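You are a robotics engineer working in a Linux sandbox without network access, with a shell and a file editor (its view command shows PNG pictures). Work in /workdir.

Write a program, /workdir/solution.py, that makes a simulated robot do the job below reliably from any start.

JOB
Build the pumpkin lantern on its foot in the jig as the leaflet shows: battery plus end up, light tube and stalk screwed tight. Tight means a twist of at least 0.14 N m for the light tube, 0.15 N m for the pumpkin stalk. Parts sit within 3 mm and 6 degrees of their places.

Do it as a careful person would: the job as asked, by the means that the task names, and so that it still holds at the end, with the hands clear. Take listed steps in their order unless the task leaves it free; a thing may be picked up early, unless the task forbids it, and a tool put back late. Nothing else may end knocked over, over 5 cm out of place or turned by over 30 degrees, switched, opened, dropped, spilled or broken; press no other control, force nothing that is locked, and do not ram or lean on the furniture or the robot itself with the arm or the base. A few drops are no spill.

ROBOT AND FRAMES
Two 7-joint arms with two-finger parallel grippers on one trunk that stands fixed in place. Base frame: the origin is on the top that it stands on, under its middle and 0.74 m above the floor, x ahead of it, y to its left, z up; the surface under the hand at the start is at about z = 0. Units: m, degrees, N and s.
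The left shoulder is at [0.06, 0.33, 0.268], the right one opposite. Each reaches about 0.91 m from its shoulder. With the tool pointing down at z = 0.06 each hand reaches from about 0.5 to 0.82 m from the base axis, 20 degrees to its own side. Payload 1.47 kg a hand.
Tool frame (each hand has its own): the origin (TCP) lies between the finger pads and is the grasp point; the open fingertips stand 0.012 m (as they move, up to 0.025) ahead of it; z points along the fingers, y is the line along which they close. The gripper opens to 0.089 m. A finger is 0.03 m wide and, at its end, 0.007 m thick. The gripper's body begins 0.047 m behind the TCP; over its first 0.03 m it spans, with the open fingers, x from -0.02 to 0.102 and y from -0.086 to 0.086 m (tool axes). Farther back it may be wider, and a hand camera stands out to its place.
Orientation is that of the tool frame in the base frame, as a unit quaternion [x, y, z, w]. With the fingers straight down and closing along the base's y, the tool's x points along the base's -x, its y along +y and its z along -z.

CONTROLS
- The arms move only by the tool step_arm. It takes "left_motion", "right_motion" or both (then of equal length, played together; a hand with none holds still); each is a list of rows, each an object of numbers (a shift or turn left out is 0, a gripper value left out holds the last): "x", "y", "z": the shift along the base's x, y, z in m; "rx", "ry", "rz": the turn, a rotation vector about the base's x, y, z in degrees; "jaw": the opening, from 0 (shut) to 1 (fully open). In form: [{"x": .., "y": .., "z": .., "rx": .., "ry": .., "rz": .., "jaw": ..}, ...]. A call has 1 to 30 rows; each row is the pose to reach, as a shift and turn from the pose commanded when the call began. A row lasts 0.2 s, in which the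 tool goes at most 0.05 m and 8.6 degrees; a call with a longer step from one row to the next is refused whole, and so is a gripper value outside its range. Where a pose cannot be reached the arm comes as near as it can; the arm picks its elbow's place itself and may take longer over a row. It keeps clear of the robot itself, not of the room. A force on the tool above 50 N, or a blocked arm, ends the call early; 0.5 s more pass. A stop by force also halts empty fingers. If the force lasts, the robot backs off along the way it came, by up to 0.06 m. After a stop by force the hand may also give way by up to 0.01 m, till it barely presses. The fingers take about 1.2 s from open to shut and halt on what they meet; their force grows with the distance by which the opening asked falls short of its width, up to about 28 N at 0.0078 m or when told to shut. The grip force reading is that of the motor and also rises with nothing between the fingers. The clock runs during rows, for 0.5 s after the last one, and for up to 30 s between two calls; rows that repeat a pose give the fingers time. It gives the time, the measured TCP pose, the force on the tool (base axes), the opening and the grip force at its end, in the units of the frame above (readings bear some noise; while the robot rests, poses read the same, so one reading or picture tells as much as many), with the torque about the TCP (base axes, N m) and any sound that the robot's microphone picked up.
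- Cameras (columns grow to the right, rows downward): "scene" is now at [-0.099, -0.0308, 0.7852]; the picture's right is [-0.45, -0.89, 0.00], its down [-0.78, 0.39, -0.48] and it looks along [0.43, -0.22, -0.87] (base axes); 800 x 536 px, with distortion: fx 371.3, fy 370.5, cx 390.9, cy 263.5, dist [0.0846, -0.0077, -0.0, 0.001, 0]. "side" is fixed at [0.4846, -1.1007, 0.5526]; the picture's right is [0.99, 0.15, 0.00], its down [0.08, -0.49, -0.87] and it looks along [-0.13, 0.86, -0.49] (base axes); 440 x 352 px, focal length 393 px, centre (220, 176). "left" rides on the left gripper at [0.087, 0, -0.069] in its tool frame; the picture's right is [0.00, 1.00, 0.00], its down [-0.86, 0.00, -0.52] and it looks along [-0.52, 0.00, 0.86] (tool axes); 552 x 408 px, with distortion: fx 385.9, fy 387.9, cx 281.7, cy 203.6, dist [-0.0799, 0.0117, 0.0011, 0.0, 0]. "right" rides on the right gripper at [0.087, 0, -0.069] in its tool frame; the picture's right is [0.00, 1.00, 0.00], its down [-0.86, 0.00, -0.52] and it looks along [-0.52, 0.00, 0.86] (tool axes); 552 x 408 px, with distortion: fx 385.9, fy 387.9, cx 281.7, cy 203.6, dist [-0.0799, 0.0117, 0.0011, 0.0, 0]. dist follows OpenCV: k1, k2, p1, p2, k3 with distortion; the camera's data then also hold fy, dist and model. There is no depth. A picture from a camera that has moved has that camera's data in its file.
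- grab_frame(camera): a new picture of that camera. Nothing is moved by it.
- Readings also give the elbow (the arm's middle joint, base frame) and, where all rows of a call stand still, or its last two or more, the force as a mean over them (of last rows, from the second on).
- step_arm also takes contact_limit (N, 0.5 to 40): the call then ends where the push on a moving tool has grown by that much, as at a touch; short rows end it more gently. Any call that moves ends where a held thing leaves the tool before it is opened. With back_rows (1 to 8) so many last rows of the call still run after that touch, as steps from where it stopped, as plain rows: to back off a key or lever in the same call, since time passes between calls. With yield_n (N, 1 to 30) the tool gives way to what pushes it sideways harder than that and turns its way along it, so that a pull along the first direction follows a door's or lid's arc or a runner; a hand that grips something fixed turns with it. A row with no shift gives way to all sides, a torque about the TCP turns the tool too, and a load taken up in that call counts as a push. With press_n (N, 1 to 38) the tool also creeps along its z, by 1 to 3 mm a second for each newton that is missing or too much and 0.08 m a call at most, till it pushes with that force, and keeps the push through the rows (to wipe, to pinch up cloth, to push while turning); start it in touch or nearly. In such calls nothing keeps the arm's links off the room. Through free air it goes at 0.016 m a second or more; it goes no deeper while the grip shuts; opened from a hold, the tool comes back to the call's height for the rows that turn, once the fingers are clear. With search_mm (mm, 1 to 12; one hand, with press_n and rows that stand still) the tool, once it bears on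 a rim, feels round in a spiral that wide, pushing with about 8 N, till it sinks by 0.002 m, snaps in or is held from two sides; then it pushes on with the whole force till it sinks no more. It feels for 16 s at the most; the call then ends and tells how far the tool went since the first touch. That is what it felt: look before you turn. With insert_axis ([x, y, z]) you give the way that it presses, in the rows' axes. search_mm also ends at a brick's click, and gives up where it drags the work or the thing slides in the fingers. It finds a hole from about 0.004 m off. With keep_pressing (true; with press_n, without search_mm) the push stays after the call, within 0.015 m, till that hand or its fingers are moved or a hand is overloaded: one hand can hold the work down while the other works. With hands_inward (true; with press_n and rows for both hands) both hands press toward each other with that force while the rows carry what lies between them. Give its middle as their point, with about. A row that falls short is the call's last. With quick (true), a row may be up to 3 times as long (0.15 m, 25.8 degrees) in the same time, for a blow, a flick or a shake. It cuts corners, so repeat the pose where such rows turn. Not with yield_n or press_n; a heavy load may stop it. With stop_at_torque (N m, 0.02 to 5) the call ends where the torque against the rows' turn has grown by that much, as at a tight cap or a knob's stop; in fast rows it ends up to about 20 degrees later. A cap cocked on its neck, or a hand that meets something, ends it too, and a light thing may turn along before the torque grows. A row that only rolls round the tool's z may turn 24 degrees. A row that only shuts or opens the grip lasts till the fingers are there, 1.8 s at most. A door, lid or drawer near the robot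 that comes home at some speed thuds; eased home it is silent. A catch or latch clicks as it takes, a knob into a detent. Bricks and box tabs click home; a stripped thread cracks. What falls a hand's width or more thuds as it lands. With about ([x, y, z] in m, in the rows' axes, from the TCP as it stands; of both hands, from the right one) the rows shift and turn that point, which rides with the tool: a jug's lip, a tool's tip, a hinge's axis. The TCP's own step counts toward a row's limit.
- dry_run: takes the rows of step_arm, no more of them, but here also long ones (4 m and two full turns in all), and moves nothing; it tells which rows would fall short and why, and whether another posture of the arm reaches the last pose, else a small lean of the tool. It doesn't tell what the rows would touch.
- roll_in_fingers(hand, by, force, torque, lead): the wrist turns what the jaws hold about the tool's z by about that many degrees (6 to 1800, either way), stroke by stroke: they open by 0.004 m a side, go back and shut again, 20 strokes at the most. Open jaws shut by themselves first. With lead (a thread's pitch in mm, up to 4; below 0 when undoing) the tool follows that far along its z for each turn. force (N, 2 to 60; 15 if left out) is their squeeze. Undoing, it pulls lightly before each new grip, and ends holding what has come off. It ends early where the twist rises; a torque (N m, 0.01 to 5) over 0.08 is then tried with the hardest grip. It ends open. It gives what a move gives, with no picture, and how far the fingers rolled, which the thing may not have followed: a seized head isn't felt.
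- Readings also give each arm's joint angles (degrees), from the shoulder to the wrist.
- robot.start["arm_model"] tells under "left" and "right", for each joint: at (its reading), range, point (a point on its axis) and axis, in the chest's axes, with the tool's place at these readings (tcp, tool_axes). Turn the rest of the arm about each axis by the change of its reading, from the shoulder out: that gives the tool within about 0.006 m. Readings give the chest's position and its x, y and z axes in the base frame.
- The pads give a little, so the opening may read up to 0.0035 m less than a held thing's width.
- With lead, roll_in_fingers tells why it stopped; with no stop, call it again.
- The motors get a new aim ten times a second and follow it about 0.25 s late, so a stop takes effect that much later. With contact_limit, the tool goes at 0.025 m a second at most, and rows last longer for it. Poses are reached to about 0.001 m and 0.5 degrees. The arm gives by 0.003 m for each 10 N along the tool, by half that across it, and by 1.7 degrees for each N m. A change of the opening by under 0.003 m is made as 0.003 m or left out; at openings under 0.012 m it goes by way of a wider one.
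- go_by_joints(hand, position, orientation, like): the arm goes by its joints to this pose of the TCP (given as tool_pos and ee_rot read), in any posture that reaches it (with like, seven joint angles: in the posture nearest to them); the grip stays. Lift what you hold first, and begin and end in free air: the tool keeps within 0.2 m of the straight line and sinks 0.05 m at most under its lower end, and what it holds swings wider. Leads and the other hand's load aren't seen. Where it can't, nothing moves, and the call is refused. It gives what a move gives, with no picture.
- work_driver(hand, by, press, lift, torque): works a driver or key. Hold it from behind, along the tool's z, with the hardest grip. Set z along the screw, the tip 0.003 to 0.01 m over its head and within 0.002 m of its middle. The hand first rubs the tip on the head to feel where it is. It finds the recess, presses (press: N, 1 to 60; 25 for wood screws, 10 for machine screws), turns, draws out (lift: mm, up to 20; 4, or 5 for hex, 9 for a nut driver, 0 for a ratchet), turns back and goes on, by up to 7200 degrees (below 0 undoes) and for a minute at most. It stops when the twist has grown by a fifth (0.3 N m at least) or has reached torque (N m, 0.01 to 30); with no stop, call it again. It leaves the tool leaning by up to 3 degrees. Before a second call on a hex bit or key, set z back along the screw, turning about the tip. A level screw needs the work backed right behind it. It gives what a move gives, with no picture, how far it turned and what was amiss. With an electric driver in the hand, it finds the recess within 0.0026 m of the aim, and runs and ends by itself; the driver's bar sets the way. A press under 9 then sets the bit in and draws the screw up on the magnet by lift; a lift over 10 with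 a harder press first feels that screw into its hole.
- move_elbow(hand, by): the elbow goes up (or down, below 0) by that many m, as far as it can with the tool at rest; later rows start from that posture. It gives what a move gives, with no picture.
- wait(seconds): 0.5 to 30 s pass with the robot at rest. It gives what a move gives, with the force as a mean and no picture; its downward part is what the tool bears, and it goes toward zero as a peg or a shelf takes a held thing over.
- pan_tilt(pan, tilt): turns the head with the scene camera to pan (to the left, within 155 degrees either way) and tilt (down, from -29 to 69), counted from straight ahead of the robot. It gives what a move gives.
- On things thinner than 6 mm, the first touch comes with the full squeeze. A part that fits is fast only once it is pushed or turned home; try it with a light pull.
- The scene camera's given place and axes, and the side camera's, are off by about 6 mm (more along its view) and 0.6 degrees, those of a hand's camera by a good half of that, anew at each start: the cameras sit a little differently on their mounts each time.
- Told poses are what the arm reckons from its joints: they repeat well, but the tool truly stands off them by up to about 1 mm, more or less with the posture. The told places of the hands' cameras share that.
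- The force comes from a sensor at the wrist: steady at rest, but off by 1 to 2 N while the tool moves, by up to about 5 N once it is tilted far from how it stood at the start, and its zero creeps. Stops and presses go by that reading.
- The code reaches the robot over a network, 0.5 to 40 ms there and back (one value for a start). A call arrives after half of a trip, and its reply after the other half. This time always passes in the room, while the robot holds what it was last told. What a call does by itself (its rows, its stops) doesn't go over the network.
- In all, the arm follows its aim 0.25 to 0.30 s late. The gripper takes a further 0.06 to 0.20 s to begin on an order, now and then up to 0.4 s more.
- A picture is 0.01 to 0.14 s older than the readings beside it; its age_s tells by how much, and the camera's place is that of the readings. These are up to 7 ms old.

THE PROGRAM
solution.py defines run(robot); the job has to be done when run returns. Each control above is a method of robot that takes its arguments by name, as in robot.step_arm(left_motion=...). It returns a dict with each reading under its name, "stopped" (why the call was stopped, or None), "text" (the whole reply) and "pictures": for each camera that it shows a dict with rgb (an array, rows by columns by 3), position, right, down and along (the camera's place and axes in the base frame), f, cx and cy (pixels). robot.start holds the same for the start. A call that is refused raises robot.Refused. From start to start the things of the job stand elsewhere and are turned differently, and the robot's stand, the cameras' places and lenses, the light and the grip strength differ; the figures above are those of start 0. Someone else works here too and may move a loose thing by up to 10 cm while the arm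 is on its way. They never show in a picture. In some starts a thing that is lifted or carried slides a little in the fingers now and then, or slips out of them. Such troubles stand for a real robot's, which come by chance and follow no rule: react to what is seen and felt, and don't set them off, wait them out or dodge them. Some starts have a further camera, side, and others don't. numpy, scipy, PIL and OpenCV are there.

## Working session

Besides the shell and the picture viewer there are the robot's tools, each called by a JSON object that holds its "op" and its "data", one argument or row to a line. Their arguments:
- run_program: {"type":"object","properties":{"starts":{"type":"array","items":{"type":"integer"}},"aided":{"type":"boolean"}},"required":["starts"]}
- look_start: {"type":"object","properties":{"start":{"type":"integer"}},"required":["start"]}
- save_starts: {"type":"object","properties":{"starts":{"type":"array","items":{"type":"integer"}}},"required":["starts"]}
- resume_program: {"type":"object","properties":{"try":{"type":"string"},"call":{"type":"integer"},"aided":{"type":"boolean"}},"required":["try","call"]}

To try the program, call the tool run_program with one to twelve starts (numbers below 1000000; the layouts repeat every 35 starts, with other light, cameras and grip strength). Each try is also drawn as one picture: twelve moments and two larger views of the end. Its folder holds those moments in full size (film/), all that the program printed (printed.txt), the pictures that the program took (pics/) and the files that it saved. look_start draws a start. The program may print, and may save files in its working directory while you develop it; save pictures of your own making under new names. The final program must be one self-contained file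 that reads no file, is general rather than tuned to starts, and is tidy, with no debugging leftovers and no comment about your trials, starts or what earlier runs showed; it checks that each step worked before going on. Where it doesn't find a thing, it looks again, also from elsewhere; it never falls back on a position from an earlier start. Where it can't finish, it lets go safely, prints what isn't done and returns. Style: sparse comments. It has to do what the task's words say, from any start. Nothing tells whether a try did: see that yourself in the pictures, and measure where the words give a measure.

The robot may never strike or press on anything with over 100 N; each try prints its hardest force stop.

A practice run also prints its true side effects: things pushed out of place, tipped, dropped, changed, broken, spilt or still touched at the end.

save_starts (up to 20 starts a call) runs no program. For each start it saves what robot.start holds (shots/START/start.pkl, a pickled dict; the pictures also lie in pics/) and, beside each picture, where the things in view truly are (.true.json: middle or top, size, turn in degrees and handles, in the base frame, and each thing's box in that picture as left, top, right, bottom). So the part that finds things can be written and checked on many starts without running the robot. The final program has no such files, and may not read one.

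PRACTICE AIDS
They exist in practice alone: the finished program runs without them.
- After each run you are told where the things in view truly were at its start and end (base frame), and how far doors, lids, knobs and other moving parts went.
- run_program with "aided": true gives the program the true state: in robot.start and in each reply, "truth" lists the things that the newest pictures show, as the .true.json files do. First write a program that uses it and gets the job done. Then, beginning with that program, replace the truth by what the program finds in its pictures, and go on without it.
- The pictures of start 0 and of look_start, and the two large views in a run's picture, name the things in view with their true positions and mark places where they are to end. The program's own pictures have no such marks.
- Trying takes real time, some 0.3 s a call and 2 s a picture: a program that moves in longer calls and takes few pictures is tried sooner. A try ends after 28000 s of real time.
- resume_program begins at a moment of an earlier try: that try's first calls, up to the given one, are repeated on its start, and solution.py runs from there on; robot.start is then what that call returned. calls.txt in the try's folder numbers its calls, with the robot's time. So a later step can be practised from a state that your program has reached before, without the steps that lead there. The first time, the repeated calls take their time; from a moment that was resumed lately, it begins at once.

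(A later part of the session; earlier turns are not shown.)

{"op": "run_program", "data": {
  "starts": [3063,3064,3065,3066,3067,3068,3069,3070]
}}

```text
start 3063: the program ran to its end; ended at 1019 s after 526 calls; force stops 0; side effects: none; picture: runs/077_start3063/film.png
truly, at the start (base frame, m): battery middle [0.464, 0.336, 0.025], turned 138.0 degrees; pumpkin lobe middle [0.193, 0.323, 0.019], turned 73.0 degrees; pumpkin lobe middle [0.392, 0.452, 0.019], turned -145.0 degrees; pumpkin lobe middle [0.157, 0.491, 0.019], turned -177.0 degrees; pumpkin lobe middle [0.272, -0.074, 0.019], turned 136.0 degrees; pumpkin lobe middle [0.549, -0.188, 0.019], turned 45.0 degrees; pumpkin lobe middle [0.271, 0.292, 0.019], turned 50.0 degrees; pumpkin crown middle [0.44, 0.65, 0.012], turned -154.0 degrees; pumpkin leaf middle [0.395, 0.099, 0.004], turned -39.0 degrees; light tube middle [0.345, -0.165, 0.016], turned 0.0 degrees; pumpkin stalk middle [0.439, -0.09, 0.016], turned 142.0 degrees; lantern leaflet middle [0.653, 0.295, 0.133], turned -92.0 degrees; lantern foot middle [0.33, 0.2, 0.016], turned -90.0 degrees
truly, at the end (base frame, m): battery middle [0.33, 0.2, 0.029], turned 91.0 degrees; pumpkin lobe middle [0.371, 0.222, 0.06], turned 28.0 degrees; pumpkin lobe middle [0.328, 0.154, 0.06], turned -92.0 degrees; pumpkin lobe middle [0.289, 0.178, 0.06], turned -152.0 degrees; pumpkin lobe middle [0.332, 0.246, 0.06], turned 88.0 degrees; pumpkin lobe middle [0.291, 0.225, 0.06], turned 148.0 degrees; pumpkin lobe middle [0.369, 0.175, 0.06], turned -32.0 degrees; pumpkin crown middle [0.33, 0.2, 0.119], turned 94.0 degrees; pumpkin leaf middle [0.33, 0.18, 0.135], turned -90.0 degrees; light tube middle [0.33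, 0.2, 0.085], turned 178.0 degrees; pumpkin stalk middle [0.33, 0.2, 0.155], turned 102.0 degrees; lantern leaflet middle [0.653, 0.295, 0.133], turned -92.0 degrees; lantern foot middle [0.33, 0.2, 0.016], turned -92.0 degrees
The lantern is built.

start 3064: the program ran to its end; ended at 1015 s after 526 calls; force stops 0; side effects: none; picture: runs/077_start3064/film.png
truly, at the start (base frame, m): battery middle [0.099, 0.128, 0.025], turned 164.0 degrees; pumpkin lobe middle [0.185, -0.031, 0.019], turned 6.0 degrees; pumpkin lobe middle [0.252, -0.297, 0.019], turned 67.0 degrees; pumpkin lobe middle [0.312, -0.089, 0.019], turned -64.0 degrees; pumpkin lobe middle [0.412, -0.511, 0.019], turned 26.0 degrees; pumpkin lobe middle [0.598, -0.354, 0.019], turned 28.0 degrees; pumpkin lobe middle [0.372, -0.058, 0.019], turned -144.0 degrees; pumpkin crown middle [0.175, 0.089, 0.012], turned 138.0 degrees; pumpkin leaf middle [0.506, -0.424, 0.004], turned 169.0 degrees; light tube middle [0.5, -0.213, 0.016], turned -53.0 degrees; pumpkin stalk middle [0.728, -0.367, 0.016], turned 178.0 degrees; lantern leaflet middle [0.558, 0.06, 0.133], turned -54.0 degrees; lantern foot middle [0.375, -0.191, 0.016], turned -45.0 degrees
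truly, at the end (base frame, m): battery middle [0.375, -0.191, 0.029], turned 152.0 degrees; pumpkin lobe middle [0.329, -0.201, 0.06], turned -167.0 degrees; pumpkin lobe middle [0.406, -0.225, 0.06], turned -47.0 degrees; pumpkin lobe middle [0.388, -0.147, 0.06], turned 73.0 degrees; pumpkin lobe middle [0.343, -0.157, 0.06], turned 133.0 degrees; pumpkin lobe middle [0.42, -0.18, 0.06], turned 13.0 degrees; pumpkin lobe middle [0.361, -0.235, 0.06], turned -107.0 degrees; pumpkin crown middle [0.374, -0.191, 0.119], turned 91.0 degrees; pumpkin leaf middle [0.389, -0.205, 0.135], turned -46.0 degrees; light tube middle [0.375, -0.191, 0.085], turned 75.0 degrees; pumpkin stalk middle [0.375, -0.191, 0.155], turned 100.0 degrees; lantern leaflet middle [0.558, 0.06, 0.133], turned -54.0 degrees
add: the light tube slipped out of the right hand
add: the lobe has slid in the right hand
The lantern is built.

start 3065: the program ran to its end; ended at 988 s after 508 calls; force stops 0; side effects: none; picture: runs/077_start3065/film.png
truly, at the start (base frame, m): battery middle [0.422, 0.487, 0.025], turned -4.0 degrees; pumpkin lobe middle [0.32, 0.277, 0.019], turned 171.0 degrees; pumpkin lobe middle [0.41, 0.332, 0.018], turned 15.0 degrees; pumpkin lobe middle [0.552, 0.484, 0.019], turned -115.0 degrees; pumpkin lobe middle [0.085, -0.089, 0.019], turned -46.0 degrees; pumpkin lobe middle [0.194, 0.199, 0.019], turned -68.0 degrees; pumpkin lobe middle [0.206, -0.024, 0.019], turned -180.0 degrees; pumpkin crown middle [0.709, 0.401, 0.012], turned -123.0 degrees; pumpkin leaf middle [0.462, 0.105, 0.004], turned -78.0 degrees; light tube middle [0.134, 0.066, 0.016], turned -161.0 degrees; pumpkin stalk middle [0.306, -0.073, 0.016], turned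 75.0 degrees; lantern leaflet middle [0.586, -0.06, 0.133], turned -139.0 degrees; lantern foot middle [0.375, 0.191, 0.016], turned -135.0 degrees
truly, at the end (base frame, m): battery middle [0.375, 0.191, 0.029], turned -83.0 degrees; pumpkin lobe middle [0.385, 0.146, 0.06], turned -77.0 degrees; pumpkin lobe middle [0.33, 0.204, 0.06], turned 163.0 degrees; pumpkin lobe middle [0.419, 0.178, 0.06], turned -17.0 degrees; pumpkin lobe middle [0.364, 0.236, 0.06], turned 103.0 degrees; pumpkin lobe middle [0.341, 0.159, 0.06], turned -137.0 degrees; pumpkin lobe middle [0.408, 0.223, 0.06], turned 43.0 degrees; pumpkin crown middle [0.375, 0.191, 0.119], turned -110.0 degrees; pumpkin leaf middle [0.36, 0.177, 0.135], turned -136.0 degrees; light tube middle [0.375, 0.191, 0.085], turned -167.0 degrees; pumpkin stalk middle [0.375, 0.191, 0.155], turned 75.0 degrees; lantern leaflet middle [0.586, -0.06, 0.133], turned -139.0 degrees
The lantern is built.

start 3066: the program ran to its end; ended at 960 s after 488 calls; force stops 0; side effects: none; picture: runs/077_start3066/film.png
truly, at the start (base frame, m): battery middle [0.283, -0.15, 0.025], turned -9.0 degrees; pumpkin lobe middle [0.243, -0.36, 0.019], turned -160.0 degrees; pumpkin lobe middle [0.376, -0.016, 0.019], turned 59.0 degrees; pumpkin lobe middle [0.474, -0.236, 0.019], turned 6.0 degrees; pumpkin lobe middle [0.388, -0.388, 0.019], turned 87.0 degrees; pumpkin lobe middle [0.602, -0.448, 0.019], turned -176.0 degrees; pumpkin lobe middle [0.672, -0.23, 0.019], turned -28.0 degrees; pumpkin crown middle [0.073, 0.102, 0.012], turned 177.0 degrees; pumpkin leaf middle [0.369, -0.323, 0.004], turned -141.0 degrees; light tube middle [0.458, -0.451, 0.016], turned -155.0 degrees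; pumpkin stalk middle [0.771, -0.331, 0.016], turned 49.0 degrees; lantern leaflet middle [0.522, 0.064, 0.133], turned -46.0 degrees; lantern foot middle [0.375, -0.191, 0.016], turned -45.0 degrees
truly, at the end (base frame, m): battery middle [0.375, -0.191, 0.029], turned -10.0 degrees; pumpkin lobe middle [0.343, -0.157, 0.06], turned 133.0 degrees; pumpkin lobe middle [0.406, -0.225, 0.06], turned -47.0 degrees; pumpkin lobe middle [0.419, -0.181, 0.06], turned 13.0 degrees; pumpkin lobe middle [0.388, -0.147, 0.06], turned 73.0 degrees; pumpkin lobe middle [0.361, -0.235, 0.06], turned -107.0 degrees; pumpkin lobe middle [0.329, -0.201, 0.06], turned -167.0 degrees; pumpkin crown middle [0.374, -0.192, 0.119], turned 118.0 degrees; pumpkin leaf middle [0.389, -0.205, 0.135], turned -46.0 degrees; light tube middle [0.375, -0.191, 0.085], turned 124.0 degrees; pumpkin stalk middle [0.375, -0.191, 0.155], turned -39.0 degrees; lantern leaflet middle [0.522, 0.064, 0.133], turned -46.0 degrees; lantern foot middle [0.375, -0.191, 0.016], turned -47.0 degrees
The lantern is built.

start 3067: the program ran to its end; ended at 1048 s after 550 calls; force stops 0; side effects: none; picture: runs/077_start3067/film.png
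truly, at the start (base frame, m): battery middle [0.142, 0.096, 0.025], turned -60.0 degrees; pumpkin lobe middle [0.369, 0.237, 0.019], turned 110.0 degrees; pumpkin lobe middle [0.312, 0.366, 0.019], turned 10.0 degrees; pumpkin lobe middle [0.425, -0.139, 0.019], turned 91.0 degrees; pumpkin lobe middle [0.182, -0.167, 0.019], turned 107.0 degrees; pumpkin lobe middle [0.187, -0.338, 0.019], turned -70.0 degrees; pumpkin lobe middle [0.32, -0.14, 0.019], turned -172.0 degrees; pumpkin crown middle [0.502, 0.272, 0.012], turned -28.0 degrees; pumpkin leaf middle [0.436, -0.284, 0.004], turned -176.0 degrees; light tube middle [0.295, -0.38, 0.016], turned -178.0 degrees; pumpkin stalk middle [0.402, -0.371, 0.016], turned -163.0 degrees; lantern leaflet middle [0.584, -0.028, 0.133], turned -89.0 degrees; lantern foot middle [0.28, -0.05, 0.016], turned -90.0 degrees
truly, at the end (base frame, m): battery middle [0.28, -0.05, 0.029], turned -95.0 degrees; pumpkin lobe middle [0.278, -0.096, 0.06], turned -92.0 degrees; pumpkin lobe middle [0.239, -0.072, 0.06], turned -152.0 degrees; pumpkin lobe middle [0.321, -0.028, 0.06], turned 28.0 degrees; pumpkin lobe middle [0.319, -0.074, 0.06], turned -32.0 degrees; pumpkin lobe middle [0.241, -0.025, 0.06], turned 148.0 degrees; pumpkin lobe middle [0.282, -0.004, 0.06], turned 88.0 degrees; pumpkin crown middle [0.28, -0.049, 0.119], turned -104.0 degrees; pumpkin leaf middle [0.28, -0.07, 0.135], turned -92.0 degrees; light tube middle [0.28, -0.05, 0.085], turned 178.0 degrees; pumpkin stalk middle [0.28, -0.05, 0.155], turned 165.0 degrees
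add: the lobe does not go into its place
The lantern is built.

start 3068: the program ran to its end; ended at 1018 s after 508 calls; force stops 0; side effects: none; picture: runs/077_start3068/film.png
truly, at the start (base frame, m): battery middle [0.588, 0.453, 0.025], turned -152.0 degrees; pumpkin lobe middle [0.53, 0.374, 0.019], turned -45.0 degrees; pumpkin lobe middle [0.401, 0.319, 0.019], turned -100.0 degrees; pumpkin lobe middle [0.661, 0.246, 0.019], turned 153.0 degrees; pumpkin lobe middle [0.502, 0.196, 0.019], turned 114.0 degrees; pumpkin lobe middle [0.196, 0.003, 0.019], turned 136.0 degrees; pumpkin lobe middle [0.225, 0.257, 0.019], turned -107.0 degrees; pumpkin crown middle [0.788, 0.392, 0.012], turned 101.0 degrees; pumpkin leaf middle [0.455, 0.081, 0.004], turned 36.0 degrees; light tube middle [0.3, 0.355, 0.016], turned 90.0 degrees; pumpkin stalk middle [0.265, -0.068, 0.016], turned -21.0 degrees; lantern leaflet middle [0.599, -0.04, 0.133], turned -135.0 degrees; lantern foot middle [0.375, 0.191, 0.016], turned -135.0 degrees
truly, at the end (base frame, m): battery middle [0.375, 0.192, 0.029], turned -162.0 degrees; pumpkin lobe middle [0.409, 0.223, 0.06], turned 43.0 degrees; pumpkin lobe middle [0.419, 0.178, 0.06], turned -17.0 degrees; pumpkin lobe middle [0.33, 0.204, 0.06], turned 164.0 degrees; pumpkin lobe middle [0.386, 0.146, 0.06], turned -76.0 degrees; pumpkin lobe middle [0.364, 0.236, 0.06], turned 103.0 degrees; pumpkin lobe middle [0.341, 0.159, 0.06], turned -136.0 degrees; pumpkin crown middle [0.375, 0.192, 0.119], turned 134.0 degrees; pumpkin leaf middle [0.36, 0.176, 0.135], turned -137.0 degrees; light tube middle [0.375, 0.191, 0.085], turned -97.0 degrees; pumpkin stalk middle [0.375, 0.191, 0.155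], turned -125.0 degrees; lantern leaflet middle [0.599, -0.04, 0.133], turned -135.0 degrees
The lantern is built.

start 3069: the program ran to its end; ended at 1036 s after 530 calls; force stops 0; side effects: none; picture: runs/077_start3069/film.png
truly, at the start (base frame, m): battery middle [0.116, 0.004, 0.025], turned -164.0 degrees; pumpkin lobe middle [0.327, -0.077, 0.019], turned -93.0 degrees; pumpkin lobe middle [0.236, 0.1, 0.019], turned -21.0 degrees; pumpkin lobe middle [0.139, -0.165, 0.019], turned -159.0 degrees; pumpkin lobe middle [0.286, -0.476, 0.019], turned -3.0 degrees; pumpkin lobe middle [0.721, -0.217, 0.019], turned -59.0 degrees; pumpkin lobe middle [0.466, -0.019, 0.02], turned 93.0 degrees; pumpkin crown middle [-0.009, -0.135, 0.012], turned -33.0 degrees; pumpkin leaf middle [0.655, -0.333, 0.004], turned 13.0 degrees; light tube middle [0.6, -0.414, 0.016], turned 20.0 degrees; pumpkin stalk middle [0.409, -0.29, 0.016], turned -79.0 degrees; lantern leaflet middle [0.575, 0.045, 0.133], turned -45.0 degrees; lantern foot middle [0.375, -0.191, 0.016], turned -45.0 degrees
truly, at the end (base frame, m): battery middle [0.375, -0.19, 0.029], turned 174.0 degrees; pumpkin lobe middle [0.419, -0.18, 0.06], turned 13.0 degrees; pumpkin lobe middle [0.361, -0.235, 0.06], turned -107.0 degrees; pumpkin lobe middle [0.343, -0.157, 0.06], turned 133.0 degrees; pumpkin lobe middle [0.406, -0.225, 0.06], turned -47.0 degrees; pumpkin lobe middle [0.33, -0.201, 0.06], turned -167.0 degrees; pumpkin lobe middle [0.388, -0.147, 0.06], turned 73.0 degrees; pumpkin crown middle [0.374, -0.191, 0.119], turned 40.0 degrees; pumpkin leaf middle [0.389, -0.206, 0.135], turned -47.0 degrees; light tube middle [0.375, -0.191, 0.085],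 turned 163.0 degrees; pumpkin stalk middle [0.375, -0.191, 0.155], turned -108.0 degrees; lantern leaflet middle [0.575, 0.045, 0.133], turned -45.0 degrees
The lantern is built.

start 3070: the program ran to its end; ended at 1004 s after 510 calls; force stops 0; side effects: none; picture: runs/077_start3070/film.png
truly, at the start (base frame, m): battery middle [0.491, 0.247, 0.025], turned -113.0 degrees; pumpkin lobe middle [0.26, 0.271, 0.019], turned 21.0 degrees; pumpkin lobe middle [0.461, 0.448, 0.019], turned 116.0 degrees; pumpkin lobe middle [0.67, 0.237, 0.019], turned 47.0 degrees; pumpkin lobe middle [0.528, 0.155, 0.019], turned 80.0 degrees; pumpkin lobe middle [0.179, -0.149, 0.018], turned 60.0 degrees; pumpkin lobe middle [0.33, 0.106, 0.019], turned 63.0 degrees; pumpkin crown middle [0.697, 0.394, 0.012], turned 58.0 degrees; pumpkin leaf middle [0.25, -0.234, 0.004], turned -74.0 degrees; light tube middle [0.2, -0.028, 0.016], turned -127.0 degrees; pumpkin stalk middle [0.086, -0.088, 0.016], turned -48.0 degrees; lantern leaflet middle [0.571, -0.065, 0.133], turned -134.0 degrees; lantern foot middle [0.375, 0.191, 0.016], turned -135.0 degrees
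truly, at the end (base frame, m): battery middle [0.375, 0.191, 0.029], turned -141.0 degrees; pumpkin lobe middle [0.341, 0.159, 0.06], turned -137.0 degrees; pumpkin lobe middle [0.408, 0.222, 0.06], turned 44.0 degrees; pumpkin lobe middle [0.331, 0.204, 0.06], turned 163.0 degrees; pumpkin lobe middle [0.419, 0.177, 0.06], turned -16.0 degrees; pumpkin lobe middle [0.364, 0.236, 0.06], turned 104.0 degrees; pumpkin lobe middle [0.385, 0.145, 0.06], turned -77.0 degrees; pumpkin crown middle [0.375, 0.19, 0.119], turned 74.0 degrees; pumpkin leaf middle [0.36, 0.176, 0.135], turned -136.0 degrees; light tube middle [0.375, 0.191, 0.085], turned 121.0 degrees; pumpkin stalk middle [0.375, 0.191, 0.155], turned 2.0 degrees; lantern leaflet middle [0.571, -0.065, 0.133], turned -134.0 degrees
The lantern is built.
```

View /workdir/runs/076_start3048/film.png

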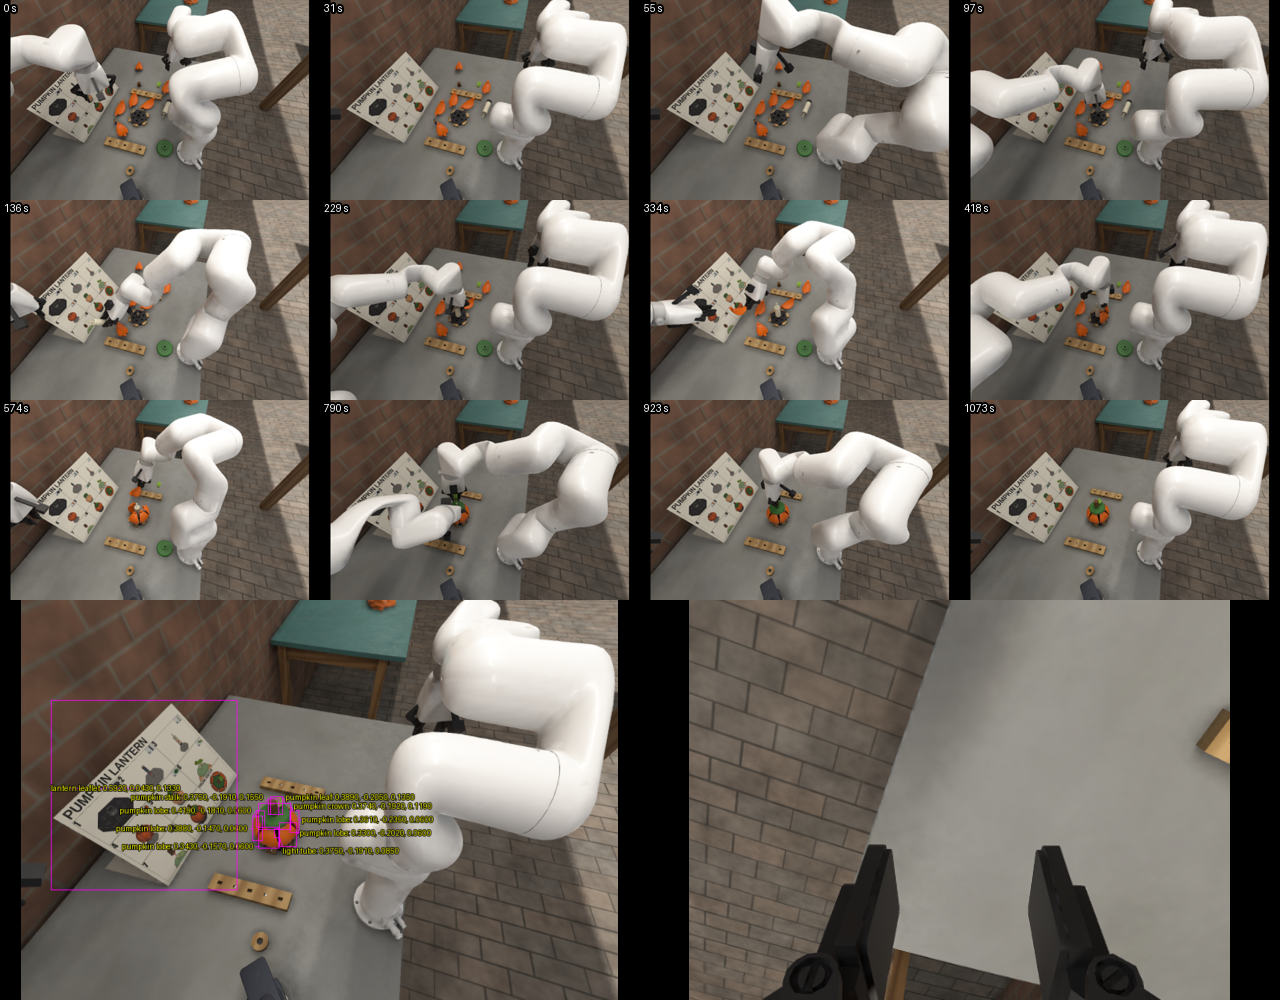

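```bash
cd /workdir; cmp solution.py dev/final_v3.txt && cmp solution.py runs/077_start3070/solution.py && echo same; grep -n "DBG\|log(\|truth\|open(\|pickle\|imread\|imwrite\|np.load\|np.save\|TODO\|start [0-9]" solution.py; grep -n "^import\|^from\|print(" solution.py; python3 -m pyflakes solution.py 2>&1 | head; grep -n "#" solution.py | cut -c1-170; cat runs/07[67]_*/printed.txt | sort | uniq -c
```

```text
same
636:    bright = np.log(cv2.GaussianBlur((pic.rgb / pic.tone).min(2).astype(np.float32), (0, 0), 1.2) + 0.05)
714:    bright, found = np.log(cv2.GaussianBlur(image, (0, 0), 1) + 0.03), []
1500:                    self.doubts.append((kind, spot[0], abs(np.log(area))))
1534:                chosen = self.go(hand, goals[best], -6 * np.log(gain[best])) if best and not found() else None
2:import copy
4:import cv2
5:import numpy as np
6:from scipy.interpolate import CubicSpline
7:from scipy.spatial import cKDTree
8:from scipy.spatial.transform import Rotation
1113:            print(f"{step.__name__}: {why}")
2483:        print("Not done: " + "; ".join(undone) if undone else "The lantern is built.")
python3.13: No module named pyflakes
16:# ---------------------------------------------------------------- geometry
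133:# ---------------------------------------------------------------- arm model
135:# Spheres round the links: link, centre from the shoulder with the arm straight up, radius.
407:# ---------------------------------------------------------------- fitting models to pictures
527:# ---------------------------------------------------------------- colours
606:# ---------------------------------------------------------------- leaflet and foot
610:# Edges of a fully open finger as its own camera sees them, in the tool frame.
767:# ---------------------------------------------------------------- the parts
1076:# ---------------------------------------------------------------- the robot
1191:            # A part that slips on a wide swing may land out of reach.
1273:# ---------------------------------------------------------------- knowing the table
1287:        # The wall behind it runs square to the foot, and nearly so to the leaflet.
1545:        # From above, a standing battery shows none of its colours.
1592:# ---------------------------------------------------------------- grasps
1712:        # Where the fingertips reach lower than the part, it is let go just over the top.
1725:# ---------------------------------------------------------------- handling
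2162:# ---------------------------------------------------------------- the lantern
2165:# The height of each part's origin over the foot's underside where it meets a rim, and where it sits.
2168:# Pitch and length of each thread in mm, and the twist to tighten it with in N m.
2170:# The last twist in N m, how often it is to be felt, and the step in degrees by which it is reached.
2172:# The stalk takes the leaf along, so the leaf is put on this many degrees ahead and set straight at the end.
2202:        # Slots beside a loose lobe are filled last, to leave room for gripping it.
     16 The lantern is built.
      3 add: no way was found to grip the lobe
      1 add: the crown is not where it was
      1 add: the light tube slipped out of the right hand
      2 add: the lobe does not go into its place
      1 add: the lobe has slid in the right hand
      1 add: the lobe slipped out of the left hand
```

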